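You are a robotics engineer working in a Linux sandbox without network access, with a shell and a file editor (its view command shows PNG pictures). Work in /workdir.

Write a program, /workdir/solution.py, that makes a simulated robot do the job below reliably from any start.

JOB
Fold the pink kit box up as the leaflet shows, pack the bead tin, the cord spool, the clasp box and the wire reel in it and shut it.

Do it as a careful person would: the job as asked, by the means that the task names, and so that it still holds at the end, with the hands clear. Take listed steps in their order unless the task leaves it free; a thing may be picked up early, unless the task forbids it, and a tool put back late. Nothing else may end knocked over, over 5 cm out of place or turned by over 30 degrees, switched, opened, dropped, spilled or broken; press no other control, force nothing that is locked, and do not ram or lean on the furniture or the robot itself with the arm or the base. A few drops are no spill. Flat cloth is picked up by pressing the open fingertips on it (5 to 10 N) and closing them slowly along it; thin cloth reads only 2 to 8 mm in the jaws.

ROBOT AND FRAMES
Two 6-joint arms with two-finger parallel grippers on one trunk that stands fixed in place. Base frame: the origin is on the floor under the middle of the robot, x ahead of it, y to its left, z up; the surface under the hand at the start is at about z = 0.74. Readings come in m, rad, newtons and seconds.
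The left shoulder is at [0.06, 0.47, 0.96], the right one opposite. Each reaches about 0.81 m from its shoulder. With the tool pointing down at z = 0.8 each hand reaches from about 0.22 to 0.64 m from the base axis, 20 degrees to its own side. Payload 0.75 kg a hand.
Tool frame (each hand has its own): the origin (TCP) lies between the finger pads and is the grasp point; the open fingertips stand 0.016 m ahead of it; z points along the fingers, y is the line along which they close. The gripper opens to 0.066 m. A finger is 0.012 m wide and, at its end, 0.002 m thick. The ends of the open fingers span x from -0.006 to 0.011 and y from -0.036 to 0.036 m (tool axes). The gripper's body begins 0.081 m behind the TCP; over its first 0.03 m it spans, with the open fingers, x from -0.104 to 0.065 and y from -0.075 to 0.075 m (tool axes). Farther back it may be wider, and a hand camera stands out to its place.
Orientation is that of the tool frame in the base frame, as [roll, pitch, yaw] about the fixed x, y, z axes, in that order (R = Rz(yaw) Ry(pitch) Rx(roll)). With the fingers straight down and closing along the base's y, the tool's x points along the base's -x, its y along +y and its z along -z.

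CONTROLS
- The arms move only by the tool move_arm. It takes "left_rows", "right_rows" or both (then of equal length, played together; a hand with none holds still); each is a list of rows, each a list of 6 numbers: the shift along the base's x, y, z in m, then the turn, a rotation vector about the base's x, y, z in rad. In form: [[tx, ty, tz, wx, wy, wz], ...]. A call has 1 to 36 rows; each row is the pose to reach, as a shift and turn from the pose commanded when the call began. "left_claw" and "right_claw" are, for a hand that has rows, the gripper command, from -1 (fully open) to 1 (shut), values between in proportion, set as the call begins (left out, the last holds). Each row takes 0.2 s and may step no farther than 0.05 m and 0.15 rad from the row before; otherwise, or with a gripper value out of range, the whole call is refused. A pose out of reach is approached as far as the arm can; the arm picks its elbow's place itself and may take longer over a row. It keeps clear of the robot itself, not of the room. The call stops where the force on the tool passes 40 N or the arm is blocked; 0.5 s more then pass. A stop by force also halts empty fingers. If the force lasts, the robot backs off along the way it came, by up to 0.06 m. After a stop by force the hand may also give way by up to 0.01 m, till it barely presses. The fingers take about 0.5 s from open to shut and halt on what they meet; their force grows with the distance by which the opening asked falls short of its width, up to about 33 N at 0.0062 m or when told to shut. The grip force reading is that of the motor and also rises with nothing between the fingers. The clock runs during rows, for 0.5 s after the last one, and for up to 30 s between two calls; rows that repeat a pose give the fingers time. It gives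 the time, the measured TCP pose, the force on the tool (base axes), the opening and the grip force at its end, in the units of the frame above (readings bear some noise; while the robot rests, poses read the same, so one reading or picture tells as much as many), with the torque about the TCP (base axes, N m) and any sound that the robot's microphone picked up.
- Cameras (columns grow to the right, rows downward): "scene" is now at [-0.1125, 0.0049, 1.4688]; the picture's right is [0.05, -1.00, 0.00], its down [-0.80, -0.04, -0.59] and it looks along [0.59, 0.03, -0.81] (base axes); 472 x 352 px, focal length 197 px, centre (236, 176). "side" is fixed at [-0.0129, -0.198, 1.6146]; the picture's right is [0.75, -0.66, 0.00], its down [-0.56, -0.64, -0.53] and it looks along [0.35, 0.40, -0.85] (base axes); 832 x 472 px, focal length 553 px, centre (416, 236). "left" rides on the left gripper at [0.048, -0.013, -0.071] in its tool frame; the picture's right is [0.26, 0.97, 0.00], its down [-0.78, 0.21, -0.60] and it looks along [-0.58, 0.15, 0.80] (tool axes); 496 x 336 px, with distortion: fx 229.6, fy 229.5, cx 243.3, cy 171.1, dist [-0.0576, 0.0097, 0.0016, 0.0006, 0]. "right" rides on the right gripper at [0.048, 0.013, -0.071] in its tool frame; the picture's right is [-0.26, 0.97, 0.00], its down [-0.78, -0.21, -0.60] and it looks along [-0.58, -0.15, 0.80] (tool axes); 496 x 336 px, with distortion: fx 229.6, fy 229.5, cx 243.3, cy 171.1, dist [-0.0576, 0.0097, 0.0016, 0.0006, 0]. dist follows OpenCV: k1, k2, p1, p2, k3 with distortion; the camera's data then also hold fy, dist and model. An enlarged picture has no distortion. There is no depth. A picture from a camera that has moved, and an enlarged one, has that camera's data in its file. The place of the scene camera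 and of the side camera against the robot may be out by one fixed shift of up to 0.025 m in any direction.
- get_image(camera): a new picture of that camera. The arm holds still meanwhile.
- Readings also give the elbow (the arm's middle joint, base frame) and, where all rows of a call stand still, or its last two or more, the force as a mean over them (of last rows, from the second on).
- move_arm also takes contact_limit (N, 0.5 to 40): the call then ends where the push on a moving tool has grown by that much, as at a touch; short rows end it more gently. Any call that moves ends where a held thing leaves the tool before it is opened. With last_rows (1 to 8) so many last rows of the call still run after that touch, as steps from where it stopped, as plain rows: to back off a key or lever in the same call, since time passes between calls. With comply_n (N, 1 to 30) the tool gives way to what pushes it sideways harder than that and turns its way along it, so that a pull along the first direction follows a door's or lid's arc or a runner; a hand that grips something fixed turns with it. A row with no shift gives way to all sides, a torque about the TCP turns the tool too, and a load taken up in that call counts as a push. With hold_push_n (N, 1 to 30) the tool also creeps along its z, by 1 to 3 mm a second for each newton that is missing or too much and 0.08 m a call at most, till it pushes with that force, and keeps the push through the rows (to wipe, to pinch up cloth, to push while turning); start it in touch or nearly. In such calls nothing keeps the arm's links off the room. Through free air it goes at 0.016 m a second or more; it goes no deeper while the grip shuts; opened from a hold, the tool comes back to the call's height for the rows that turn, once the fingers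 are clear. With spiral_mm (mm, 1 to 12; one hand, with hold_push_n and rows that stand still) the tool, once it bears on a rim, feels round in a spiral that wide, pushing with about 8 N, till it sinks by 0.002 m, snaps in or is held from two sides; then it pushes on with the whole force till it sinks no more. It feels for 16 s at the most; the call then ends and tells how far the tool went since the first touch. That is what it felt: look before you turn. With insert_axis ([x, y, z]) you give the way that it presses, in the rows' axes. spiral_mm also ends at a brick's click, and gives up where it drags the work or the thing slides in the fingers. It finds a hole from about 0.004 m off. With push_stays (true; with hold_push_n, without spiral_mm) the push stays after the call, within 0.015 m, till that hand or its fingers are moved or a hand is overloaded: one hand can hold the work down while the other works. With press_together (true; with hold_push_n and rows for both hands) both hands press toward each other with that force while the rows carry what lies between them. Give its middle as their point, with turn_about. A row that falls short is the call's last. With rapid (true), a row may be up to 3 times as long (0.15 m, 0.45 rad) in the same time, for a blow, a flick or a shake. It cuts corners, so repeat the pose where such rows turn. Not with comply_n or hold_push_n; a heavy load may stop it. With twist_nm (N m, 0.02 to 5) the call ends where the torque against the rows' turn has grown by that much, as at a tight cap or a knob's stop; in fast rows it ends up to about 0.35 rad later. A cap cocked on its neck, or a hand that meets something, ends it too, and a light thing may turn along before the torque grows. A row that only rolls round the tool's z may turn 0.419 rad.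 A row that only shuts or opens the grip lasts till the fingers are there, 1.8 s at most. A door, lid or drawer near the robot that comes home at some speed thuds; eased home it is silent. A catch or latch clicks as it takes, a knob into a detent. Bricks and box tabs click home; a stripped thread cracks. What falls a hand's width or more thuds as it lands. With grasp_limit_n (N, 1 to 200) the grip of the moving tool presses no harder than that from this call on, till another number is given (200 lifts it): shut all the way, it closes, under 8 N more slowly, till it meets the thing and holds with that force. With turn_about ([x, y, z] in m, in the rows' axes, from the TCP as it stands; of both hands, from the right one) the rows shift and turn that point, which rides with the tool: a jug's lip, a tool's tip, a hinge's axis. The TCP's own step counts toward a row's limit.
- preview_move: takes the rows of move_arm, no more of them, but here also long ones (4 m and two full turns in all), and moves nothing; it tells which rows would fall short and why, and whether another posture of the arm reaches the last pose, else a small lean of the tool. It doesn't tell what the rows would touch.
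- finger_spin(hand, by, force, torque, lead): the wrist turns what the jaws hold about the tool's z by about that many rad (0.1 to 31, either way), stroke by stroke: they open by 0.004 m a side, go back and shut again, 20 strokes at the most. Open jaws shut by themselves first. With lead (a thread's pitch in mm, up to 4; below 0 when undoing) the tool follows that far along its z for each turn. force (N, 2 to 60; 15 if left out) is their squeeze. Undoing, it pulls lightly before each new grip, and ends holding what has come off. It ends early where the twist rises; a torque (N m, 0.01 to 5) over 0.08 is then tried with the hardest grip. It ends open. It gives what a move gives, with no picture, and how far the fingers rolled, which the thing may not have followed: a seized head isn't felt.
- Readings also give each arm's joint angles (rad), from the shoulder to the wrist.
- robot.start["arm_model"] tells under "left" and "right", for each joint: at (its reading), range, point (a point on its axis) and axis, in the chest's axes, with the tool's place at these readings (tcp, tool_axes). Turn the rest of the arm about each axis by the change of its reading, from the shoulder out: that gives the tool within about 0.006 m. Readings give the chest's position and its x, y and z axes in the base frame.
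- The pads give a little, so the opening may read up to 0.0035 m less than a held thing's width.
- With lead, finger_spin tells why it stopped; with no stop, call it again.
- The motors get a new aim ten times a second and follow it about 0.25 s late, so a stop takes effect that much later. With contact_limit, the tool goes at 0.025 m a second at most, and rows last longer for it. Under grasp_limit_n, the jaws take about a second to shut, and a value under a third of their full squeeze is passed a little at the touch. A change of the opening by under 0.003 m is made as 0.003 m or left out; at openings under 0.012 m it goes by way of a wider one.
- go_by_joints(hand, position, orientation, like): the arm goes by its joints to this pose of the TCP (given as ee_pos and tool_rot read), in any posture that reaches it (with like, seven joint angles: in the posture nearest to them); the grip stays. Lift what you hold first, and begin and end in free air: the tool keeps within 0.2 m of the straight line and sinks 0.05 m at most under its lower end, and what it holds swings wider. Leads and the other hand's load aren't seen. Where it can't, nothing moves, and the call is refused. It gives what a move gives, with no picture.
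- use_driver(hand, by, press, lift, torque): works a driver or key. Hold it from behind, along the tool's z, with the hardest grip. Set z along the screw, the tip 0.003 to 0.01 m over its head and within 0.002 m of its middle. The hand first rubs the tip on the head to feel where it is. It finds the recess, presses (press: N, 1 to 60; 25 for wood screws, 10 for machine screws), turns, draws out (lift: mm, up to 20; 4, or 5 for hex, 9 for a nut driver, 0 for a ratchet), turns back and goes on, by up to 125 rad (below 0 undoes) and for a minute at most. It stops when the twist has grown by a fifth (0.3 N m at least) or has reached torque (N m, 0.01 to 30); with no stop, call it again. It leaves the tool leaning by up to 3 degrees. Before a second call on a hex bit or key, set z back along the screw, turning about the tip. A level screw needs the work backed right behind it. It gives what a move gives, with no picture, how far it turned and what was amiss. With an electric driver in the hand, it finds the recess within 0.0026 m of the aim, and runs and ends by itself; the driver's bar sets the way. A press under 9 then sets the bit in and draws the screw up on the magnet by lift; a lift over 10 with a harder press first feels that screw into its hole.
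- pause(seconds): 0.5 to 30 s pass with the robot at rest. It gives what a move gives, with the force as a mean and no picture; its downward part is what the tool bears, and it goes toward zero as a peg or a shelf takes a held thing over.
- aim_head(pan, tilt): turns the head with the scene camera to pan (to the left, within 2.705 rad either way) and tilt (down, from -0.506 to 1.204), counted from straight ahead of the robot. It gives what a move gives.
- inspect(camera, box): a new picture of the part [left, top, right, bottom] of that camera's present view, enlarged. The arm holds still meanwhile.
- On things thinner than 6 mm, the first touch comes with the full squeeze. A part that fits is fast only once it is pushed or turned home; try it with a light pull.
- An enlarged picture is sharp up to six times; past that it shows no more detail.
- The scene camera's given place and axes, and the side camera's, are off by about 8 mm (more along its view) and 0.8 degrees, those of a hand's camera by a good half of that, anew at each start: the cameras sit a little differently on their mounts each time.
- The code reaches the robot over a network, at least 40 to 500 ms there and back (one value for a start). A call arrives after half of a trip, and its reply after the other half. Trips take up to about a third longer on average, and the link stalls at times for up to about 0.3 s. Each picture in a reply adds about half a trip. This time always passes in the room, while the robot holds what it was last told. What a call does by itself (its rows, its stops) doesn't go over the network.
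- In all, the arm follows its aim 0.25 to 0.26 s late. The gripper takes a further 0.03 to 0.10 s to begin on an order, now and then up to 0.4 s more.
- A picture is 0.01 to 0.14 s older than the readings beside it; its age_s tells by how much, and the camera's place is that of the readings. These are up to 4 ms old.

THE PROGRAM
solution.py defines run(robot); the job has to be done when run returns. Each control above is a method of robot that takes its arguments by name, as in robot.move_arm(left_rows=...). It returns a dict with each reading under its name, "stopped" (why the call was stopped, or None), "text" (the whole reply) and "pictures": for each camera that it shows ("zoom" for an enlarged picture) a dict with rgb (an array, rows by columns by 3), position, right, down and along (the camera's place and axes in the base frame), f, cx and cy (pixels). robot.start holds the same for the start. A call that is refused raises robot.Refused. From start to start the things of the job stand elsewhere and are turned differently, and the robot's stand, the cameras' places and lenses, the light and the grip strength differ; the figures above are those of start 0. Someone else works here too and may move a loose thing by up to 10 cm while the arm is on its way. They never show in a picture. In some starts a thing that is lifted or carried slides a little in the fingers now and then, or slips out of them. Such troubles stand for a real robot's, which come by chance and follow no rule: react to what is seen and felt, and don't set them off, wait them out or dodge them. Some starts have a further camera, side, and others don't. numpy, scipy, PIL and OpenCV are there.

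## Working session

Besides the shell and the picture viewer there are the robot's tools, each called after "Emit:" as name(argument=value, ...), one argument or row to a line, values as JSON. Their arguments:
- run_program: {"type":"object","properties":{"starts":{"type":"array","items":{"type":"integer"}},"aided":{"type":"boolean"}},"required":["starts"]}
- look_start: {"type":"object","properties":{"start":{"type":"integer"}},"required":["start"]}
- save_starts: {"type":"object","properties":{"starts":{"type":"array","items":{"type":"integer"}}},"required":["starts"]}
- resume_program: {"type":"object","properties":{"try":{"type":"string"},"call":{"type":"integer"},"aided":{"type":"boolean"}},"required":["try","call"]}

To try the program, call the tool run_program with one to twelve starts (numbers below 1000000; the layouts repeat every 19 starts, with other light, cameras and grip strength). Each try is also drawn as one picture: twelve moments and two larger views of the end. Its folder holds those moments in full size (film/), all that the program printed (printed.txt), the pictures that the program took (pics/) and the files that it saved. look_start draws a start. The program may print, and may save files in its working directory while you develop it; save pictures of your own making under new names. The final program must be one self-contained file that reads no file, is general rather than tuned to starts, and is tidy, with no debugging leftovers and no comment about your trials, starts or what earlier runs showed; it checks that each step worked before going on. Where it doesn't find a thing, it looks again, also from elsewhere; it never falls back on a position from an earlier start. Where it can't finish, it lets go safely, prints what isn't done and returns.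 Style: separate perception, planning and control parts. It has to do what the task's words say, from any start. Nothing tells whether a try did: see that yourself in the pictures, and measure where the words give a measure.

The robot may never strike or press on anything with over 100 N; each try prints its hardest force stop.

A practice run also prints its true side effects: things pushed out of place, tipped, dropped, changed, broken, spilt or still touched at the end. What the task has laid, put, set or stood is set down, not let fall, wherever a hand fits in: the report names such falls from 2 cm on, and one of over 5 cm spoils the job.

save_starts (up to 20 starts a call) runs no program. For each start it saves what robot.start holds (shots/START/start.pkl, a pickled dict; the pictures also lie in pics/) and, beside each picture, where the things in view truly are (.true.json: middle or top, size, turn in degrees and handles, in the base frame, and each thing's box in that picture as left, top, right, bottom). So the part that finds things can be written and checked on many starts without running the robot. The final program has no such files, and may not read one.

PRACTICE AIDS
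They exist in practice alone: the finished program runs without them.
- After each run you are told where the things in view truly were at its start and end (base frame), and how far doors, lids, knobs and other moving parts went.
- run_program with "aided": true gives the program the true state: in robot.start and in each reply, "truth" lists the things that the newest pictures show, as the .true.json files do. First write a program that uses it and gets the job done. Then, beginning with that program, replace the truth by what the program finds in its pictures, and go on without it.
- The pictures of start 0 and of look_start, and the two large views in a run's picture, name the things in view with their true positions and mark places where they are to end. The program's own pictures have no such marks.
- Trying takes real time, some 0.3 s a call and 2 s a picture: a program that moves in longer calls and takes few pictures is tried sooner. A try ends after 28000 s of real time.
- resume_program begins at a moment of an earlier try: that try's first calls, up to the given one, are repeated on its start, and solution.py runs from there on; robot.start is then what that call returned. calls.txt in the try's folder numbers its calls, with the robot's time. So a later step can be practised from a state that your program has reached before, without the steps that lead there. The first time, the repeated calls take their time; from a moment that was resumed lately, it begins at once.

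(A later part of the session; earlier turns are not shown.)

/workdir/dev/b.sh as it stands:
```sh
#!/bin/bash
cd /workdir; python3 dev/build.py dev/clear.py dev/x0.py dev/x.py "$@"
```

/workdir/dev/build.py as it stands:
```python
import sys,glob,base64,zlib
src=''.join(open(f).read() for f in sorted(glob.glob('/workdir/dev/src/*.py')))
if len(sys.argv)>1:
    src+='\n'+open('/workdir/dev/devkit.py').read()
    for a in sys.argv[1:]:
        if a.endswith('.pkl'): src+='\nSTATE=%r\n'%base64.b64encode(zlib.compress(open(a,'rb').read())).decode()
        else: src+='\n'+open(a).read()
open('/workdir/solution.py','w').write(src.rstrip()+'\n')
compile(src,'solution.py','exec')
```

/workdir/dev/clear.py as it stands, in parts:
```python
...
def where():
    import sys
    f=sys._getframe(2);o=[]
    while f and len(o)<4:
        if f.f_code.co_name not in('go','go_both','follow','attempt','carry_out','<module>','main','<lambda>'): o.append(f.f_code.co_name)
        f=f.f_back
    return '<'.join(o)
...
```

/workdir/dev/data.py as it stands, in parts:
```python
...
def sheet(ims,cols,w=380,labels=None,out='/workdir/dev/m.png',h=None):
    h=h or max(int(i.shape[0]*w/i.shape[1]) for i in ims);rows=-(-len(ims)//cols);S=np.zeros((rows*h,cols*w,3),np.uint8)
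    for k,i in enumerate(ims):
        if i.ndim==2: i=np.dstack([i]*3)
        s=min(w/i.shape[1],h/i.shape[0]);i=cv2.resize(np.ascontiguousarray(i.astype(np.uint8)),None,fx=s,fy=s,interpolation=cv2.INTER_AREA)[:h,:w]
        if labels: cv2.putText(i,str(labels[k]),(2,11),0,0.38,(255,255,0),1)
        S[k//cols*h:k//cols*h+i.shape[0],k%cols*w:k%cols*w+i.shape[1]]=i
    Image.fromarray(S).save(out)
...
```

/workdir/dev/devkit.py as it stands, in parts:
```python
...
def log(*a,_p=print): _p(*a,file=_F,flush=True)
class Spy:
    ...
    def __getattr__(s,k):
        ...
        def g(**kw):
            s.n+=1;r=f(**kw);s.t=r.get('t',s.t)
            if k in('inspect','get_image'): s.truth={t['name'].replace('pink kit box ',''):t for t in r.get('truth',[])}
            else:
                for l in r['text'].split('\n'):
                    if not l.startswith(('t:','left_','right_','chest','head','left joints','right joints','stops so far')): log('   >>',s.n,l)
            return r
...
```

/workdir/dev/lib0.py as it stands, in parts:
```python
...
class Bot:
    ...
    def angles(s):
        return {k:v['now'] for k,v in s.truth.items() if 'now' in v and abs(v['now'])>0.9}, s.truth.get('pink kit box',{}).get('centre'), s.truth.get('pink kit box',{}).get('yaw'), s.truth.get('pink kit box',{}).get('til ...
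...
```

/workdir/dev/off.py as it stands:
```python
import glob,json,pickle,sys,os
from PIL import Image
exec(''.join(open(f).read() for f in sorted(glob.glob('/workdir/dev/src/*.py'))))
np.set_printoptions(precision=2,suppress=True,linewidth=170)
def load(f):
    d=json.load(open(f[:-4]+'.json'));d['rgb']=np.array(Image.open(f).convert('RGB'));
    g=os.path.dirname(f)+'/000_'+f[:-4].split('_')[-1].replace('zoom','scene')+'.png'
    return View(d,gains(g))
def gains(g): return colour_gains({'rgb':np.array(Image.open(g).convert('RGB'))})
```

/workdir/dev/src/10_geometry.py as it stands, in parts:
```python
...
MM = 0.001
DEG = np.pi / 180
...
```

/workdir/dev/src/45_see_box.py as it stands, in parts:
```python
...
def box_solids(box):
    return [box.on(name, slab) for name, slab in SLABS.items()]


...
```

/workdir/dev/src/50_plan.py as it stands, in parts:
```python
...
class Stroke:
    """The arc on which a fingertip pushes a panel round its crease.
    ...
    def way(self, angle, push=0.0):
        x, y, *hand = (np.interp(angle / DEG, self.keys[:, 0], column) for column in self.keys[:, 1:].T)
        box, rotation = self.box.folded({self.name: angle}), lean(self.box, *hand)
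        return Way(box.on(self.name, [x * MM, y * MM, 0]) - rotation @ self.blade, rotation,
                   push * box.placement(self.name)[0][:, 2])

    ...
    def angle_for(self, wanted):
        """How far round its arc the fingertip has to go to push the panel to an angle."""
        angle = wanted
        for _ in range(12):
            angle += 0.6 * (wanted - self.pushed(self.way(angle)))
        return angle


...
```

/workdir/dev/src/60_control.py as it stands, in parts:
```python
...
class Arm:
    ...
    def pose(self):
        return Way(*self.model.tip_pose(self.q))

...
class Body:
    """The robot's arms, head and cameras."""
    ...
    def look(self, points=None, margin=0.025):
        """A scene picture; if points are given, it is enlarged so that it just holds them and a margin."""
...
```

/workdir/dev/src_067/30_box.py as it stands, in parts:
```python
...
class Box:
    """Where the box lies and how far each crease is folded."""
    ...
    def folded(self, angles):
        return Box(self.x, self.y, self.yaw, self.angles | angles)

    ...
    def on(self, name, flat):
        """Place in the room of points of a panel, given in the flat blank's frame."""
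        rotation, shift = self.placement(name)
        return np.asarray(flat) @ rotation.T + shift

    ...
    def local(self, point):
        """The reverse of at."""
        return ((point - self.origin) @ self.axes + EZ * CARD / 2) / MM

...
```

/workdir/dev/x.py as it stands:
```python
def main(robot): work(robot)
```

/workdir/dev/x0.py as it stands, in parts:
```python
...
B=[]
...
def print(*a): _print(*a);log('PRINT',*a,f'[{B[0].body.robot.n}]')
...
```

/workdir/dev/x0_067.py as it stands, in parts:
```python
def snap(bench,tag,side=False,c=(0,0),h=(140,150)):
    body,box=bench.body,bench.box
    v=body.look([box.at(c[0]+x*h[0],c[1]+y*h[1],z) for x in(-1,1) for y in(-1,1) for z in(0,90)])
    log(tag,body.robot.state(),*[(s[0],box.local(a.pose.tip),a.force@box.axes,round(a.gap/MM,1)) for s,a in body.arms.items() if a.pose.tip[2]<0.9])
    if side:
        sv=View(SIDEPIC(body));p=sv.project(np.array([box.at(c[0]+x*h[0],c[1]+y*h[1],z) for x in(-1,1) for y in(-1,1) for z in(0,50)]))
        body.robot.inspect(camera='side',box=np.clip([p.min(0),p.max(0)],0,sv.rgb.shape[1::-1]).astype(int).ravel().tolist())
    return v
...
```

```bash
cd /workdir; grep -v "cube deck" runs/071_start18/out.txt | cut -c1-200 | head -75
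```

```text
===== 0 find the box and the goods board [0 t0]
board [ 359. -339.] -9 agree 0.92 [0.35, -0.319, 0.745] -99.0 [8]
===== 1 measure the left arm [8 t5]
blank 355.0 -50.0 30.0 [23 t32]  tilt 0 spot [0. 0.]
cal left 3 5 [ 0.3  0.1 -0.5  0.8 -0.7 -0.4 -0.1 -0.   0.1  0.7 -0.7  0.4 -0.7  0.5  0.6  0.9 -0.6  0.1 -0.  -0.9 -0.7 -1.1 -0.2 -0.   0.5 -0.2 -0.6  1.  -0.   0. ]
PRINT Trouble trying to measure the left arm: too few pictures agree [23]
blank 355.0 -50.0 30.0 [44 t77]  tilt 0 spot [ 7.6 -6.8]
cal left 8 10 [ 1.2 -0.2 -0.6  0.8 -0.7  0.1 -0.2  0.   0.1  0.7 -0.8  0.7 -0.8  0.2  0.3  0.8 -0.6 -0.   0.  -0.4 -0.4 -0.8  0.2 -0.  -0.   0.2 -0.1  0.8 -0.4 -0.2]
===== 2 measure the right arm [44 t77]
blank 355.0 -50.0 30.0 [59 t107]  tilt 0 spot [ 7.7 -6.6]
cal right 5 5 [ 0.1  0.  -0.4  0.4 -0.9  0.2  0.1  0.4 -1.1 -0.9  0.8 -1.3 -0.6 -0.2 -0.1  0.7 -0.  -2.1  0.   0.1  0.2 -0.1  0.  -0.   0.1  0.   0.1 -0.5 -0.1  0.1]
===== 3 push the goods board aside [59 t107]
board [ 359. -339.] -9 agree 0.92 [0.35, -0.319, 0.745] -99.0 [60]
board [ 359. -339.] -9 agree 0.87 [0.35, -0.319, 0.745] -99.0 [62]
press right z1.0
board [ 407.  -402.9] -10 agree 0.91 [0.399, -0.382, 0.745] -99.0 [70]
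===== 4 bring the flat box to the middle [70 t130]
blank 355.0 -50.0 30.0 [74 t130]  tilt 0 spot [ 12.  -15.2]
box 357 -50 29.8 agree 0.82 err [ 1.8 -0.4] -0.3 [77 t138]  tilt 0
press left z3.0 right z4.8
box 385 -22 5.8 agree 0.84 err [1.8 0.1] -0.2 [85 t152]  tilt 0
box 386 -22 5.8 agree 0.79 err [2.2 0.1] -0.2 [86 t152]  tilt 0
box 386 -22 5.8 agree 0.84 err [2.2 0.1] -0.2 [87 t152]  tilt 0
box 386 -22 5.8 agree 0.80 err [2.2 0.1] -0.2 [90 t158]  tilt 0
press left z3.3 right z4.7
box 392 -18 1.8 agree 0.84 err [ 1.7 -0.2] -0.2 [98 t170]  tilt 0
blank 391.2 -17.4 1.8 [102 t170]  tilt 0 spot [ 12.  -15.2]
===== 5 measure the left arm [102 t170]
blank 391.2 -17.4 1.8 [123 t210]  tilt 0 spot [ 12.  -15.2]
cal left 13 18 [ 1.  -0.2 -0.6  0.8 -0.7  0.2 -0.2  0.   0.1  0.7 -0.8  0.8 -0.8 -0.1  0.4  0.8 -0.6 -0.   0.  -0.1 -0.2 -0.9  0.5 -0.   0.3  0.6  0.3  0.3  0.  -0. ]
===== 6 measure the right arm [123 t210]
blank 391.2 -17.4 1.8 [144 t257]  tilt 0 spot [ 12.4 -15.7]
cal right 13 13 [-0.4  0.5 -0.5  0.4 -0.8  0.4  0.   0.5 -1.1 -0.9  0.7 -1.2 -0.7 -0.4 -0.1  0.7  0.1 -2.2 -0.   0.1  0.1 -0.4 -0.2 -0.   0.3  0.3  0.5 -0.6  0.9  0. ]
CHECKPOINT 7 call 144
===== 7 fold the right side up [144 t257]
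box 393 -18 1.8 agree 0.84 err [ 1.2 -0.3] 0.1 [146 t266]  tilt 0
grip left 33.6 [150]
box 397 -19 0.6 agree 0.61 err [ 8.1 -2. ] 0.2 [160 t288] lfe=1 ls=1 tilt 4
press left z3.6
box 390 -16 0.3 agree 0.83 rs:15 err [ 1.1 -0. ] -0.1 [165 t293] lfe=1 ls=1 rs=14 tilt 0
box 390 -14 0.2 agree 0.86 rs:85 err [1.5 0.9] -0.3 [175 t316] lfe=1 ls=1 rbe=-13 rfe=-13 rs=86 tilt 0
CHECKPOINT 8 call 175
===== 8 fold the left side up [175 t316]
box 390 -14 0.2 agree 0.86 err [1.4 1. ] -0.2 [177 t318] lfe=1 ls=1 rbe=-13 rfe=-13 rs=86 tilt 0
grip right 2.0 [179]
box 403 -14 0.2 agree 0.60 err [10.1  2.1] 0.7 [188 t341] ls=1 rbe=-13 rfe=-13 rs=84 tilt 4
press right z4.3
box 395 -16 0.2 agree 0.84 ls:16 err [1.2 0.8] 0.1 [193 t346] ls=16 rbe=-13 rfe=-13 rs=84 tilt 0
box 395 -17 0.0 agree 0.85 ls:86 err [1.2 0.3] 0.1 [202 t370] lbe=-12 lfe=-12 ls=86 rbe=-13 rfe=-13 rs=84 tilt 0
CHECKPOINT 9 call 202
===== 9 fold the left ears in [202 t370]
box 395 -17 0.0 agree 0.85 ls:86 err [1.2 0.3] 0.1 [203 t370] lbe=-12 lfe=-12 ls=86 rbe=-13 rfe=-13 rs=84 tilt 0
ear lfe -12
ear lbe -14
box 395 -17 0.2 agree 0.86 err [1.1 0.8] 0.3 [206 t374] lbe=-12 lfe=-12 ls=86 rbe=-13 rfe=-13 rs=84 tilt 0
press right z4.5
box 396 -16 0.0 agree 0.86 ls:86 err [1.2 0.4] 0.2 [211 t379] lbe=-12 lfe=-12 ls=86 rbe=-13 rfe=-13 rs=84 tilt 0
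box 397 -17 -0.8 agree 0.83 ls:86 err [1.  1.1] 0.4 [219 t403] fw=1 lbe=1 ls=86 rbe=-13 rfe=-13 rs=84 tilt 0
box 402 223 -5.2 agree 0.36 ls:86 err [37.   9.1] 5.4 [229 t432] bw=2 fw=1 lbe=1 lfe=11 ls=79 rfe=-12 rs=84 tilt 36
box 430 235 2.8 agree 0.23 ls:27 err [65.2 21.1] 13.2 [230 t432] bw=2 fw=1 lbe=1 lfe=11 ls=79 rfe=-12 rs=84 tilt 36
box 430 235 3.2 agree 0.23 ls:27 err [65.5 21.5] 13.6 [231 t432] bw=2 fw=1 lbe=1 lfe=11 ls=79 rfe=-12 rs=84 tilt 36
box 430 235 3.2 agree 0.22 ls:27 err [65.5 21.5] 13.6 [232 t432] bw=2 fw=1 lbe=1 lfe=11 ls=79 rfe=-12 rs=84 tilt 36
PRINT Trouble trying to fold the left ears in: the box was not found as it should be [232]
box 558 303 29.8 agree 0.57 ls:86 err [234.7 -29.6] 64.8 [239 t440] bw=2 fw=1 lbe=1 lfe=31 ls=74 rbe=-13 rfe=-12 rs=84 tilt 41
box 511 377 33.4 agree 0.07 ls:-9 err [188.3  44.4] 68.4 [240 t440] bw=2 fw=1 lbe=1 lfe=31 ls=74 rbe=-13 rfe=-12 rs=84 tilt 41
box 511 377 33.2 agree 0.07 ls:-9 err [187.9  44.4] 68.2 [241 t440] bw=2 fw=1 lbe=1 lfe=31 ls=74 rbe=-13 rfe=-12 rs=84 tilt 41
box 511 377 33.2 agree 0.07 ls:-9 err [187.9  44.4] 68.2 [242 t440] bw=2 fw=1 lbe=1 lfe=31 ls=74 rbe=-13 rfe=-12 rs=84 tilt 41
PRINT Trouble trying to fold the left ears in: the box was not found as it should be [242]
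box 555 304 29.8 agree 0.57 ls:86 err [233.6 -28.5] 65.1 [249 t450] bw=1 fw=1 lfe=32 ls=75 rbe=-13 rfe=-12 rs=84 tilt 40
box 380 406 -44.2 agree 0.14 ls:47 err [58.6 74.1] -8.9 [250 t450] bw=1 fw=1 lfe=32 ls=75 rbe=-13 rfe=-12 rs=84 tilt 40
box 379 405 -43.7 agree 0.14 ls:47 err [57.4 73.3] -8.3 [251 t450] bw=1 fw=1 lfe=32 ls=75 rbe=-13 rfe=-12 rs=84 tilt 40
box 379 405 -43.7 agree 0.14 ls:47 err [57.4 73.3] -8.3 [252 t450] bw=1 fw=1 lfe=32 ls=75 rbe=-13 rfe=-12 rs=84 tilt 40
PRINT Trouble trying to fold the left ears in: the box was not found as it should be [252]
box 556 303 29.6 agree 0.57 ls:86 err [233.8 -29. ] 65.2 [259 t460] bw=1 fw=1 lfe=32 ls=74 rbe=-13 rfe=-12 rs=84 tilt 41
box 381 406 -44.4 agree 0.14 ls:47 err [58.8 74. ] -8.8 [260 t460] bw=1 fw=1 lfe=32 ls=74 rbe=-13 rfe=-12 rs=84 tilt 40
```

```bash
cd /workdir; grep -h "def fold_ears" -A24 dev/src_067/75_fold.py; grep -h "def pushed" -A22 dev/src_067/50_plan.py; python3 - <<'EOF'
exec(open('/workdir/dev/data.py').read())
sheet([load(f'/workdir/runs/071_start18/pics/{n}_zoom.png').rgb.clip(0,255) for n in (211,219,229)],3)
EOF
```

```text
def fold_ears(bench, side):
    helper = OTHER[side]
    hold_down(bench, helper, 0, 22 * SIDES[helper], lean(bench.box, 30, 90 * SIDES[side]))
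    for end in (1, -1):
        fold_ear(bench, side, end)
    bench.unpress(helper)
    bench.park()


def raise_front(bench):
    """Folds the front wall up, with the inner wall still in line with it."""
    body = bench.body

    def planned():
        return Stroke(bench.box, "front wall", [(angle, -156, -66, BLADE_TILT, toward, toward + 90)
                                                for angle, toward in ((0, 115), (23, 92))], BLADE_GAP)
    release = lift_by_side(bench, "left", -42, 28 * MM)
    bench.note("lifted", 0)
    slide_under(bench, "right", planned(), bench.box.axes[:, 1], release)
    hold_down(bench, "left", 14, 18, lean(bench.box, 30, -130), force=24)
    bench.see_box("front wall")
    stroke = planned()
    body.follow({"right": stroke.arc(4 * DEG, 88 * DEG, 2)})
    body.wait(4)
    bench.note("wall", 0)
    def pushed(self, way):
        """The angle to which the fingers push the panel in a pose."""
        rotation, shift = self.box.placement(self.panel.parent)
        local = (way.tip + self.points @ way.rotation.T - shift) @ rotation - self.panel.pivot
        out, up = local @ self.panel.outward, local[:, 2]
        radius = np.hypot(out, up)
        flat = self.panel.pivot + np.outer(local @ self.along, self.along) + np.outer(radius, self.panel.outward)
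        touching = within(self.face, flat)
        touching[0] = True
        angles = wrap(np.arctan2(up, out) - np.pi / 2) + np.pi / 2 + CARD / 2 / radius
        return angles[touching].max()

    def angle_for(self, wanted):
        """How far round its arc the fingertip has to go to push the panel to an angle."""
        angle = wanted
        for _ in range(12):
            angle += 0.6 * (wanted - self.pushed(self.way(angle)))
        return angle


def roll_way(box, wall, roll, gap):
    """Pose in which the right hand's far finger pushes the front wall and its inner wall to angles in degrees."""
    folded = box.folded({"front wall": wall * DEG, "wall top": min(0.7 * roll, 90) * DEG,Traceback (most recent call last):
  File "<stdin>", line 2, in <module>
  File "<string>", line 6, in load
FileNotFoundError: [Errno 2] No such file or directory: '/workdir/runs/071_start18/pics/211_zoom.json'
```

View /workdir/dev/m.png

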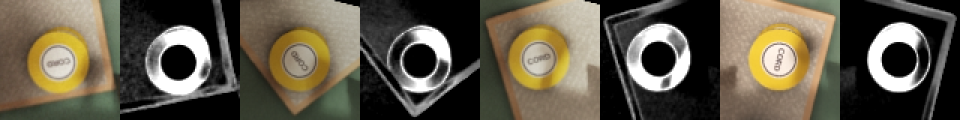

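```bash
cd /workdir; grep -h "def fold_ear(" -A17 dev/src_067/75_fold.py; ls runs/071_start18/pics/*.png | sed 's/.*pics.//' | awk -F_ '$1>200 && $1<235' | tr '\n' ' '; sed -n '212,230p' runs/071_start18/calls.txt | cut -c1-150
```

```text
def fold_ear(bench, side, end):
    """end is -1 for the front ear and 1 for the back one."""
    sign, panel = SIDES[side], f"{side} {'back' if end > 0 else 'front'} ear"
    box = bench.box.folded({side + " side": bench.box.angles[side + " side"] - 11 * DEG})
    leans = [(0, 20, -125)] if end > 0 else [(10, 14, -70), (75, 23, -25)]
    stroke = Stroke(box, panel, [(angle, 111 * end, 110 * sign, tilt, toward * sign) for angle, tilt, toward in leans])
    start = stroke.angle_for(box.angles[panel]) - 3 * DEG
    bench.hover(side, stroke.way(start), SHUT)
    bench.body.go(side, stroke.way(start), step=0.012)
    crease(bench, side, stroke, start, 138 * DEG, 6)
    bench.body.go(side, bench.raised(side))
    bench.see_box(panel)


def fold_ears(bench, side):
    helper = OTHER[side]
    hold_down(bench, helper, 0, 22 * SIDES[helper], lean(bench.box, 30, 90 * SIDES[side]))
    for end in (1, -1):
206_zoom.png 208_zoom.png 221_zoom.png 226_zoom.png 212 386.1 s move_arm
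213 387.8 s move_arm
214 392.3 s move_arm
215 393.2 s move_arm
216 398.8 s pause
217 402.1 s move_arm
218 403.1 s move_arm
219 403.2 s inspect
220 410.5 s move_arm
221 412.2 s move_arm
222 416.8 s move_arm
223 417.7 s move_arm
224 423.3 s pause
225 426.6 s move_arm
226 427.7 s move_arm
227 429.6 s move_arm
228 432.3 s move_arm
229 432.4 s inspect
230 432.8 s inspect
```

```bash
cd /workdir; ls runs/071_start18/pics/*.png | wc -l; grep -c "inspect\|get_image" runs/071_start18/calls.txt; ls runs/071_start18/film; python3 - <<'EOF'
exec(open('/workdir/dev/data.py').read())
y=Box(.39,0,0,{'left side':75*DEG,'left back ear':-14*DEG,'left front ear':-12*DEG})
for ear,keys in (('left back ear',[(0,111,110,20,-125,180)]),('left back ear',[(20,111,110,14,-70,-8)]),('left front ear',[(20,-111,110,14,-70,180)])):
    s=Stroke(y,ear,keys);a=s.angle_for(y.angles[ear])-3*DEG
    t=y.folded({'left side':86*DEG})
    print(a/DEG,y.local(s.way(a).tip),'ear top',y.local(t.on(ear,MM*np.array([keys[0][1],129,-1.4]))))
sheet([load(f'/workdir/runs/071_start18/pics/{n}_zoom.png').rgb.clip(0,255) for n in (208,221,226)],3)
EOF
```

```text
118
114
00_0s.png
01_23s.png
02_50s.png
03_78s.png
04_115s.png
05_148s.png
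06_199s.png
07_253s.png
08_322s.png
09_377s.png
10_446s.png
11_500s.png
-33.93320507218204 [103.69 115.71  17.9 ] ear top [109.39 101.17  42.98]
-35.91439562602128 [102.84 116.89  17.59] ear top [109.39 101.17  42.98]
-34.64853339621338 [-103.39  116.14   17.79] ear top [-109.77   99.73   43.08]
```

View /workdir/dev/m.png

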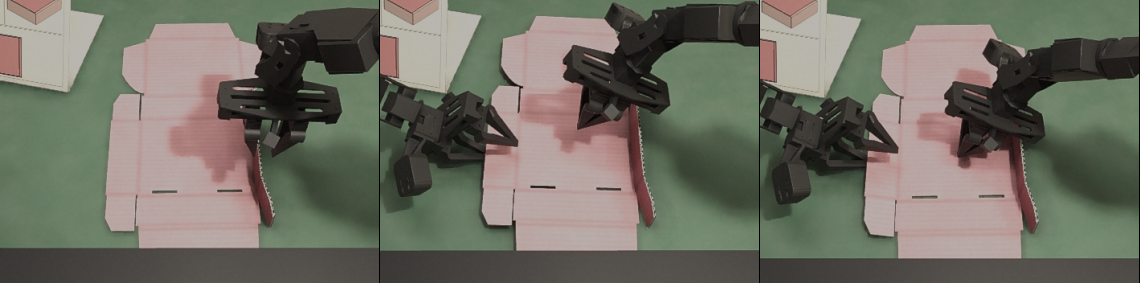

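```bash
cd /workdir; cat >> dev/data.py <<'EOF'
def callpics(run):
    run=glob.glob(f'/workdir/runs/{run}')[0]
    C=[int(l.split()[0]) for l in open(run+'/calls.txt') if 'inspect' in l or 'get_image' in l]
    P=sorted((p for p in glob.glob(run+'/pics/*.png') if '/000_' not in p),key=lambda p:int(os.path.basename(p).split('_')[0]))
    assert len(C)==len(P),(len(C),len(P));return dict(zip(C,P))
EOF
cat > dev/pc.py <<'EOF'
exec(open('/workdir/dev/data.py').read())
# pc.py RUN call ... (film frames as fNN)
ims=[];L=[];w=380
for a in sys.argv[1:]:
    if 'start' in a: run=a;P=callpics(a)
    elif a[0]=='w': w=int(a[1:])
    else:
        f=glob.glob(f'/workdir/runs/{run}/film/{a[1:]}_*')[0] if a[0]=='f' else P[max(k for k in P if k<=int(a))]
        ims.append(np.array(Image.open(f).convert('RGB')));L.append(run[-3:]+' '+a)
sheet(ims,min(len(ims),1140//w),w,L)
EOF
python3 dev/pc.py 071_start18 211 219 229
```

```text
(no output)
```

View /workdir/dev/m.png

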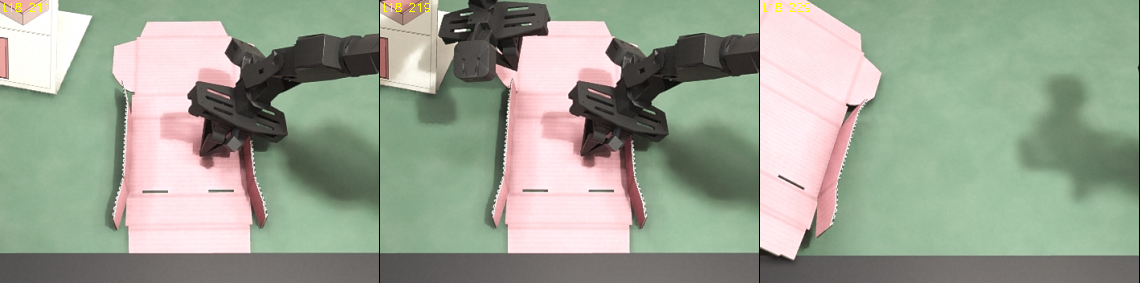

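```bash
cd /workdir; python3 - <<'EOF'
s=open('dev/devkit.py').read()
s=s.replace("s.n+=1;r=f(**kw);s.t=r.get('t',s.t)","s.n+=1;r=f(**kw);s.t=r.get('t',s.t);s.last=r")
s=s[:s.index('def snap(')]+'''def verbose(pics=False):
    f=Body.play
    def play(self,aims,o,c):
        try: return f(self,aims,o,c)
        finally:
            R=self.robot;b=B[0].box
            log('     .',R.n,where(),*[f"{s[0]} {b.local(self.arms[s].pose.tip)} e{(self.arms[s].pose.tip-self.arms[s].target.tip)@b.axes/MM} g{self.arms[s].gap/MM:.0f} q{np.round(R.last[s+'_joint angles'],1).tolist()}" for s in aims])
            if pics: self.look(np.vstack(box_solids(b)))
    Body.play=play
'''
open('dev/devkit.py','w').write(s)
EOF
echo 'def main(robot):
    verbose(True);bench=restore(robot);B.append(bench);fold_ears(bench,"left")' > dev/x.py; dev/b.sh runs/071_start18/ck_9.pkl; python3 -c "
import pickle;print([k for k in pickle.load(open('shots/0/start.pkl','rb'))])"
```

```text
['stopped', 'text', 't', 'left_ee_pos', 'left_tool_rot', 'left_ft_force', 'left_ft_torque', 'left_finger_gap', 'left_grip_force', 'left_joint angles', 'left_elbow', 'right_ee_pos', 'right_tool_rot', 'right_ft_force', 'right_ft_torque', 'right_finger_gap', 'right_grip_force', 'right_joint angles', 'right_elbow', 'chest position', 'chest axes', 'head pan, tilt', 'pictures', 'arm_model']Traceback (most recent call last):
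  File "<stdin>", line 3, in <module>
ValueError: substring not found
```

Emit:
resume_program(
  try="071_start18",
  call=202,
  aided=true,
)

```text
start 18: the program crashed; ended at 371 s after 0 calls; force stops 0; side effects: kit board was pushed out of place; picture: runs/072_start18/film.png
truly, at the start (base frame, m): pink kit box middle [0.343, -0.031, 0.741], turned -59.0 degrees; bead tin middle [0.384, -0.364, 0.759], turned -99.0 degrees; pink kit box inside top [0.345, -0.031, 0.743], turned -59.0 degrees; cord spool middle [0.396, -0.285, 0.759], turned -99.0 degrees; clasp box middle [0.317, -0.273, 0.759], turned -99.0 degrees; wire reel middle [0.305, -0.352, 0.758], turned -99.0 degrees; pink kit box front wall middle [0.261, -0.08, 0.741], turned to -0.0 degrees (shut 90.0, open 0.0); pink kit box left side middle [0.287, 0.063, 0.741], turned to 0.0 degrees (shut 90.0, open 0.0); pink kit box left front ear middle [0.203, 0.013, 0.741], turned to -0.0 degrees (shut 90.0, open 0.0); pink kit box wall top middle [0.238, -0.094, 0.741], turned to -0.0 degrees (shut 90.0, open 0.0); pink kit box inner wall middle [0.216, -0.107, 0.741], turned to -0.0 degrees (shut 90.0, open 0.0); pink kit box back wall middle [0.425, 0.017, 0.741], turned to -0.0 degrees (shut 90.0, open 0.0); pink kit box left back ear middle [0.369, 0.111, 0.741], turned to 0.0 degrees (shut 90.0, open 0.0); pink kit box right side middle [0.4, -0.126, 0.741], turned to 0.0 degrees (shut 90.0, open 0.0); pink kit box right front ear middle [0.316, -0.176, 0.741], turned to -0.0 degrees (shut 90.0, open 0.0); pink kit box right back ear middle [0.481, -0.078, 0.741], turned to 0.0 degrees (shut 90.0, open 0.0)
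truly, at the end (base frame, m): pink kit box middle [0.382, 0.001, 0.742], turned -89.0 degrees; bead tin middle [0.433, -0.428, 0.759], turned -99.0 degrees; pink kit box inside top [0.384, 0.001, 0.743], turned -89.0 degrees; cord spool middle [0.445, -0.349, 0.759], turned -99.0 degrees; clasp box middle [0.366, -0.336, 0.759], turned -99.0 degrees; wire reel middle [0.354, -0.415, 0.758], turned -99.0 degrees; pink kit box right front ear middle [0.286, -0.095, 0.764], turned to -12.9 degrees (shut 90.0, open 0.0); goods board middle [0.399, -0.382, 0.745], turned -99.0 degrees; pink kit box left front ear middle [0.284, 0.095, 0.765], turned to -12.5 degrees (shut 90.0, open 0.0); pink kit box right side middle [0.383, -0.087, 0.765], turned to 84.5 degrees (shut 90.0, open 0.0); pink kit box left side middle [0.381, 0.09, 0.765], turned to 86.1 degrees (shut 90.0, open 0.0); pink kit box right back ear middle [0.477, -0.092, 0.764], turned to -12.9 degrees (shut 90.0, open 0.0); pink kit box wall top middle [0.26, 0.0, 0.742], turned to -0.0 degrees (shut 90.0, open 0.0); pink kit box front wall middle [0.287, 0.0, 0.742], turned to 0.1 degrees (shut 90.0, open 0.0); pink kit box inner wall middle [0.233, -0.001, 0.742], turned to -0.0 degrees (shut 90.0, open 0.0); pink kit box left back ear middle [0.475, 0.096, 0.764], turned to -12.5 degrees (shut 90.0, open 0.0)
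truly, parts that move: pink kit box front wall turns from 90 (shut) to 0 (open) degrees: -0 at the start, -0 to 0.1 on the way, 0.1 at the end; pink kit box left side turns from 90 (shut) to 0 (open) degrees: 0 at the start, -0.1 to 146.6 on the way, 86.1 at the end; pink kit box left front ear turns from 90 (shut) to 0 (open) degrees: -0 at the start, -27.9 to 2.8 on the way, -12.5 at the end; pink kit box wall top turns from 90 (shut) to 0 (open) degrees: -0 at the start, -0 to -0 on the way, -0 at the end; pink kit box inner wall turns from 90 (shut) to 0 (open) degrees: -0 at the start, -0 to -0 on the way, -0 at the end; pink kit box back wall turns from 90 (shut) to 0 (open) degrees: -0 at the start, -0.2 to 1.4 on the way, 0 at the end; pink kit box left back ear turns from 90 (shut) to 0 (open) degrees: 0 at the start, -27.9 to 0.2 on the way, -12.5 at the end; pink kit box right side turns from 90 (shut) to 0 (open) degrees: 0 at the start, 0 to 146.8 on the way, 84.5 at the end
EXC
Traceback (most recent call last):
  File "solution.py", line 1906, in run
    try: main(Spy(robot))
         ~~~~^^^^^^^^^^^^
  File "solution.py", line 2020, in main
    verbose(True);bench=restore(robot);B.append(bench);fold_ears(bench,"left")
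    ^^^^^^^
NameError: name 'verbose' is not defined

During handling of the above exception, another exception occurred:

Traceback (most recent call last):
  File "solution.py", line 1907, in run
    except Exception: log(traceback.format_exc());print('EXC')
                                                  ~~~~~^^^^^^^
  File "solution.py", line 2004, in print
    def print(*a): _print(*a);log('PRINT',*a,f'[{B[0].body.robot.n}]')
                                                 ~^^^
IndexError: list index out of range
```

```bash
cd /workdir; cut -c1-190 $(ls -d runs/*/ | tail -1)out.txt | head -40
```

```text
Traceback (most recent call last):
  File "solution.py", line 1906, in run
    try: main(Spy(robot))
         ~~~~^^^^^^^^^^^^
  File "solution.py", line 2020, in main
    verbose(True);bench=restore(robot);B.append(bench);fold_ears(bench,"left")
    ^^^^^^^
NameError: name 'verbose' is not defined
```

```bash
cd /workdir; python3 - <<'EOF'
s=open('dev/devkit.py').read()
s=s.replace("s.n+=1;r=f(**kw);s.t=r.get('t',s.t)","s.n+=1;r=f(**kw);s.t=r.get('t',s.t);s.last=r")
s+='''def verbose(pics=False):
    f=Body.play
    def play(self,aims,o,c):
        try: return f(self,aims,o,c)
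        finally:
            R=self.robot;b=B[0].box
            log('     .',R.n,where(),*[f"{s[0]} {b.local(self.arms[s].pose.tip)} e{(self.arms[s].pose.tip-self.arms[s].target.tip)@b.axes/MM} g{self.arms[s].gap/MM:.0f} q{np.round(R.last[s+'_joint angles'],1).tolist()}" for s in aims])
            if pics: self.look(np.vstack(box_solids(b)))
    Body.play=play
'''
open('dev/devkit.py','w').write(s)
EOF
dev/b.sh runs/071_start18/ck_9.pkl && echo ok
```

```text
ok
```

Emit:
resume_program(
  try="071_start18",
  call=202,
  aided=true,
)

```text
start 18: the program ran to its end; ended at 435 s after 43 calls; force stops 0; side effects: kit board was pushed out of place; picture: runs/073_start18/film.png
truly, at the start (base frame, m): pink kit box middle [0.343, -0.031, 0.741], turned -59.0 degrees; bead tin middle [0.384, -0.364, 0.759], turned -99.0 degrees; pink kit box inside top [0.345, -0.031, 0.743], turned -59.0 degrees; cord spool middle [0.396, -0.285, 0.759], turned -99.0 degrees; clasp box middle [0.317, -0.273, 0.759], turned -99.0 degrees; wire reel middle [0.305, -0.352, 0.758], turned -99.0 degrees; pink kit box front wall middle [0.261, -0.08, 0.741], turned to -0.0 degrees (shut 90.0, open 0.0); pink kit box left side middle [0.287, 0.063, 0.741], turned to 0.0 degrees (shut 90.0, open 0.0); pink kit box left front ear middle [0.203, 0.013, 0.741], turned to -0.0 degrees (shut 90.0, open 0.0); pink kit box wall top middle [0.238, -0.094, 0.741], turned to -0.0 degrees (shut 90.0, open 0.0); pink kit box inner wall middle [0.216, -0.107, 0.741], turned to -0.0 degrees (shut 90.0, open 0.0); pink kit box back wall middle [0.425, 0.017, 0.741], turned to -0.0 degrees (shut 90.0, open 0.0); pink kit box left back ear middle [0.369, 0.111, 0.741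], turned to 0.0 degrees (shut 90.0, open 0.0); pink kit box right side middle [0.4, -0.126, 0.741], turned to 0.0 degrees (shut 90.0, open 0.0); pink kit box right front ear middle [0.316, -0.176, 0.741], turned to -0.0 degrees (shut 90.0, open 0.0); pink kit box right back ear middle [0.481, -0.078, 0.741], turned to 0.0 degrees (shut 90.0, open 0.0)
truly, at the end (base frame, m): pink kit box middle [0.402, -0.014, 0.742], turned -87.0 degrees; bead tin middle [0.433, -0.428, 0.759], turned -99.0 degrees; pink kit box inside top [0.404, -0.014, 0.743], turned -87.0 degrees; cord spool middle [0.445, -0.349, 0.759], turned -99.0 degrees; clasp box middle [0.366, -0.336, 0.759], turned -99.0 degrees; wire reel middle [0.354, -0.415, 0.758], turned -99.0 degrees; pink kit box right front ear middle [0.31, -0.113, 0.764], turned to -12.9 degrees (shut 90.0, open 0.0); goods board middle [0.399, -0.382, 0.745], turned -99.0 degrees; pink kit box right side middle [0.406, -0.102, 0.765], turned to 84.5 degrees (shut 90.0, open 0.0); pink kit box left front ear middle [0.301, 0.069, 0.765], turned to 2.7 degrees (shut 90.0, open 0.0); pink kit box left side middle [0.398, 0.074, 0.765], turned to 86.2 degrees (shut 90.0, open 0.0); pink kit box inner wall middle [0.254, -0.02, 0.742], turned to 1.4 degrees (shut 90.0, open 0.0); pink kit box wall top middle [0.28, -0.019, 0.742], turned to -0.2 degrees (shut 90.0, open 0.0); pink kit box front wall middle [0.307, -0.018, 0.742], turned to 0.0 degrees (shut 90.0, open 0.0); pink kit box right back ear middle [0.5, -0.104, 0.764], turned to -12.9 degrees (shut 90.0, open 0.0); pink kit box left back ear middle [0.493, 0.078, 0.765], turned to 0.5 degrees (shut 90.0, open 0.0)
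truly, parts that move: pink kit box front wall turns from 90 (shut) to 0 (open) degrees: -0 at the start, -4.7 to 1.1 on the way, 0 at the end; pink kit box left side turns from 90 (shut) to 0 (open) degrees: 0 at the start, 0 to 135.3 on the way, 86.2 at the end; pink kit box left front ear turns from 90 (shut) to 0 (open) degrees: -0 at the start, -12.9 to 17.1 on the way, 2.7 at the end; pink kit box wall top turns from 90 (shut) to 0 (open) degrees: -0 at the start, -0.2 to 1.6 on the way, -0.2 at the end; pink kit box inner wall turns from 90 (shut) to 0 (open) degrees: -0 at the start, -0 to 2 on the way, 1.4 at the end; pink kit box back wall turns from 90 (shut) to 0 (open) degrees: -0 at the start, -3.7 to 1.3 on the way, 0 at the end; pink kit box left back ear turns from 90 (shut) to 0 (open) degrees: 0 at the start, -12.5 to 9.2 on the way, 0.5 at the end; pink kit box right side turns from 90 (shut) to 0 (open) degrees: 0 at the start, 0 to 84.5 on the way, 84.5 at the end
```

```bash
cd /workdir; cut -c1-150 runs/073_start18/out.txt | sed 's/<fold_ears<run//' | grep " l \[" | head -12
```

```text
     . 217 hover<_run_code l [101.5 116.9  75.2] e[-1.3  0.1  0.2] g0 q[0.6, 0.7, 0.0, 1.3, 0.2, 0.9, -2.7]
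     . 219 fold_ears<run<_run_code<_run_module_as_main l [102.  116.7  17.6] e[-0.9 -0.  -0.2] g0 q[0.6, 0.8, 0.0, 1.4, 0.2, 0.8, -2.8]
     . 221 crease<_run_code l [69.8 74.2 32.3] e[20.4 19.1 -1.6] g0 q[0.6, 0.9, 0.0, 1.1, 0.4, 1.1, -2.7]
     . 223 crease<_run_code l [67.2 74.4 31.7] e[17.7 19.3 -2.3] g0 q[0.6, 0.9, 0.0, 1.1, 0.4, 1.1, -2.7]
     . 226 crease<_run_code l [107.6  74.   30.1] e[2.3 2.1 0.6] g0 q[0.7, 0.9, 0.0, 1.2, 0.2, 0.9, -2.7]
     . 228 fold_ears<run<_run_code<_run_module_as_main l [108.2  74.7  75.4] e[2.8 2.8 0.4] g0 q[0.7, 0.8, 0.0, 1.1, 0.2, 1.0, -2.7]
     . 231 hover<_run_code l [-103.5  115.5   76.5] e[-0.1 -0.6  1.5] g0 q[1.0, 0.3, 0.0, 2.0, 0.1, 0.6, 0.9]
     . 233 fold_ears<run<_run_code<_run_module_as_main l [-106.2  115.5   17.2] e[-2.8 -0.6 -0.6] g0 q[1.0, 0.5, 0.0, 2.0, 0.2, 0.5, 0.8]
     . 235 crease<_run_code l [-56.   64.3  25.7] e[-11.6   6.3  -7.6] g0 q[1.1, 0.6, 0.0, 1.8, -0.4, 0.6, 1.5]
     . 238 crease<_run_code l [-100.3   67.9   30.7] e[ 1.   1.7 -0.4] g0 q[1.1, 0.5, 0.0, 1.9, -0.1, 0.5, 1.1]
     . 240 fold_ears<run<_run_code<_run_module_as_main l [-101.    67.4   75.4] e[0.3 1.1 0.4] g0 q[1.1, 0.4, 0.0, 1.9, -0.0, 0.6, 1.1]
     . 244 park<_run_code l [-118.6  297.   199.3] e[ 1.   0.9 -0.7] g0 q[0.7, -0.2, 0.0, 2.2, 0.0, 1.2, 0.7] r [-110.2 -263.1  199.3] e
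```

```bash
cd /workdir; grep -h "^class Stroke" -A36 dev/src_067/50_plan.py; grep -h "^def crease" -A24 dev/src_067/75_fold.py;  grep -h "^def lean" -A8 dev/src_067/50_plan.py
```

```text
class Stroke:
    """The arc on which a fingertip pushes a panel round its crease.

    Each key holds an angle of the crease, the spot on the flat blank that the fingertip follows there
    (millimetres) and the hand's lean (degrees). Of open fingers, the lower one pushes.
    """

    def __init__(self, box, panel, keys, gap=SHUT):
        self.box, self.name, self.panel = box, panel, PANELS[panel]
        self.keys, self.gap = np.array(keys, float), gap
        lower = -np.sign(lean(box, *self.keys[0, 3:])[2, 1])
        self.points = finger_points(gap, [lower] if gap else [1, -1])
        self.blade = EY * lower * gap / 2
        self.along = np.cross(EZ, self.panel.outward)
        spot = np.append(self.keys[-1, 1:3], 0) * MM
        self.face = next(panel.corners for panel in PANELS.values() if within(panel.corners, spot[None]))
        self.radius = (spot - self.panel.pivot) @ self.panel.outward
        self.spring = (CREASE_SPRING * np.ptp(self.panel.corners @ self.along)
                       / np.ptp(self.panel.corners @ self.panel.outward))

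    def way(self, angle, push=0.0):
        x, y, *hand = (np.interp(angle / DEG, self.keys[:, 0], column) for column in self.keys[:, 1:].T)
        box, rotation = self.box.folded({self.name: angle}), lean(self.box, *hand)
        return Way(box.on(self.name, [x * MM, y * MM, 0]) - rotation @ self.blade, rotation,
                   push * box.placement(self.name)[0][:, 2])

    def arc(self, start, end, push=0.0):
        count = int(abs(end - start) * self.radius / (6 * MM)) + 1
        return [self.way(angle, push) for angle in np.linspace(start, end, count + 1)[1:]]

    def pushed(self, way):
        """The angle to which the fingers push the panel in a pose."""
        rotation, shift = self.box.placement(self.panel.parent)
        local = (way.tip + self.points @ way.rotation.T - shift) @ rotation - self.panel.pivot
        out, up = local @ self.panel.outward, local[:, 2]
        radius = np.hypot(out, up)
        flat = self.panel.pivot + np.outer(local @ self.along, self.along) + np.outer(radius, self.panel.outward)
def crease(bench, side, stroke, start, angle, most):
    """Pushes a panel round to an angle with up to most newtons, lets the crease set and backs off."""
    body, arm = bench.body, bench.arms[side]
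    end, push = stroke.angle_for(angle), stroke.spring * angle
    body.follow({side: stroke.arc(start, end, push)})
    for _ in range(7):
        lack = angle - stroke.pushed(arm.pose)
        if lack < 2 * DEG or push >= most:
            break
        q, aim = arm.drive(stroke.way(end, 1))
        give = stroke.way(end, 1).force @ arm.model.tip_jacobian(q) @ aim
        push = min(push + min(lack * stroke.radius / give, 6), most)
        body.follow({side: [stroke.way(end, push)]})
    body.wait(5)
    bench.note(f"{stroke.name} {push:.0f} N", stroke.pushed(arm.pose))
    body.follow({side: [arm.target._replace(force=arm.target.force * share) for share in (0.6, 0.3)]
                 + stroke.arc(end, stroke.angle_for(0.45 * angle) - 5 * DEG)})


def fold_side(bench, side):
    helper, sign = OTHER[side], SIDES[side]

    def planned():
        return Stroke(bench.box, side + " side", [(angle, -5, y * sign, BLADE_TILT, -90 * sign)
                                                  for angle, y in ((55, 120), (70, 125.5))], BLADE_GAP)
def lean(box, tilt=0, toward=0, spin=180):
    """Tool axes from degrees in the box's frame: the azimuth of the tool's x, then the fingers' tilt and its way."""
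    hinge = np.array([np.sin(toward * DEG), -np.cos(toward * DEG), 0])
    return box.axes @ turn(hinge * tilt * DEG) @ turn(EZ * (spin + 180) * DEG) @ DOWN


def shifted(way, shift):
    return Way(way.tip + shift, way.rotation)
```

```bash
cd /workdir; grep -H "^left back ear\|^left front ear\|^left side" runs/06[67]*/out.txt | sed 's/runs.//;s/.out.txt//;s/array//g' | cut -c1-128 | head -30
```

```text
066_start3:left side 12 N 146 [179 t311] lbe=-29 lfe=-29 ls=147 rbe=-18 rfe=-18 rs=85 [0.379, 0.008, 0.741] -1.0 tilt 0 ('l', ([
066_start3:left back ear 5 N 139 [198 t344] lbe=144 lfe=-13 ls=91 rbe=-18 rfe=-18 rs=85 [0.38, 0.009, 0.741] -1.0 tilt 0 ('l', (
066_start3:left front ear 1 N 138 [207 t363] lbe=85 lfe=150 ls=90 rbe=-18 rfe=-18 rs=85 [0.38, 0.009, 0.741] -1.0 tilt 0 ('l', (
067_start1:left side 8 N 147 [174 t368] lbe=-24 lfe=-24 ls=145 rbe=-16 rfe=-16 rs=85 [0.378, 0.012, 0.741] 2.0 tilt 0 ('l', ([-5
067_start1:left back ear 3 N 140 [192 t404] lbe=147 lfe=-10 ls=91 rbe=-16 rfe=-16 rs=85 [0.379, 0.013, 0.741] 2.0 tilt 0 ('l', (
067_start1:left front ear 2 N 139 [202 t426] lbe=85 lfe=149 ls=87 rbe=-16 rfe=-16 rs=85 [0.379, 0.013, 0.741] 2.0 tilt 0 ('l', (
067_start13:left side 19 N 148 [180 t353] lbe=-46 lfe=-46 ls=151 rbe=-17 rfe=-17 rs=85 [0.379, 0.003, 0.741] -3.0 tilt 0 ('l', (
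067_start13:left back ear 4 N 139 [199 t389] lbe=143 lfe=-23 ls=91 rbe=-17 rfe=-17 rs=85 [0.38, 0.004, 0.741] -3.0 tilt 0 ('l', 
067_start13:left front ear 1 N 137 [208 t409] lbe=84 lfe=151 ls=91 rbe=-17 rfe=-17 rs=85 [0.38, 0.004, 0.741] -3.0 tilt 0 ('l', 
067_start14:left side 13 N 146 [174 t339] lbe=-28 lfe=-28 ls=146 rbe=-12 rfe=-12 rs=83 [0.401, -0.011, 0.741] -9.0 tilt 0 ('l', 
067_start8:left side 13 N 146 [163 t332] lbe=-30 lfe=-30 ls=147 rbe=-13 rfe=-13 rs=84 [0.393, 0.01, 0.741] -4.0 tilt 0 ('l', ([-
067_start8:left back ear 4 N 139 [181 t368] lbe=147 lfe=-14 ls=94 rbe=-13 rfe=-13 rs=84 [0.393, 0.01, 0.741] -4.0 tilt 0 ('l', (
067_start8:left front ear 1 N 139 [190 t390] lbe=86 lfe=149 ls=89 rbe=-13 rfe=-13 rs=84 [0.393, 0.01, 0.741] -4.0 tilt 0 ('l', (
```

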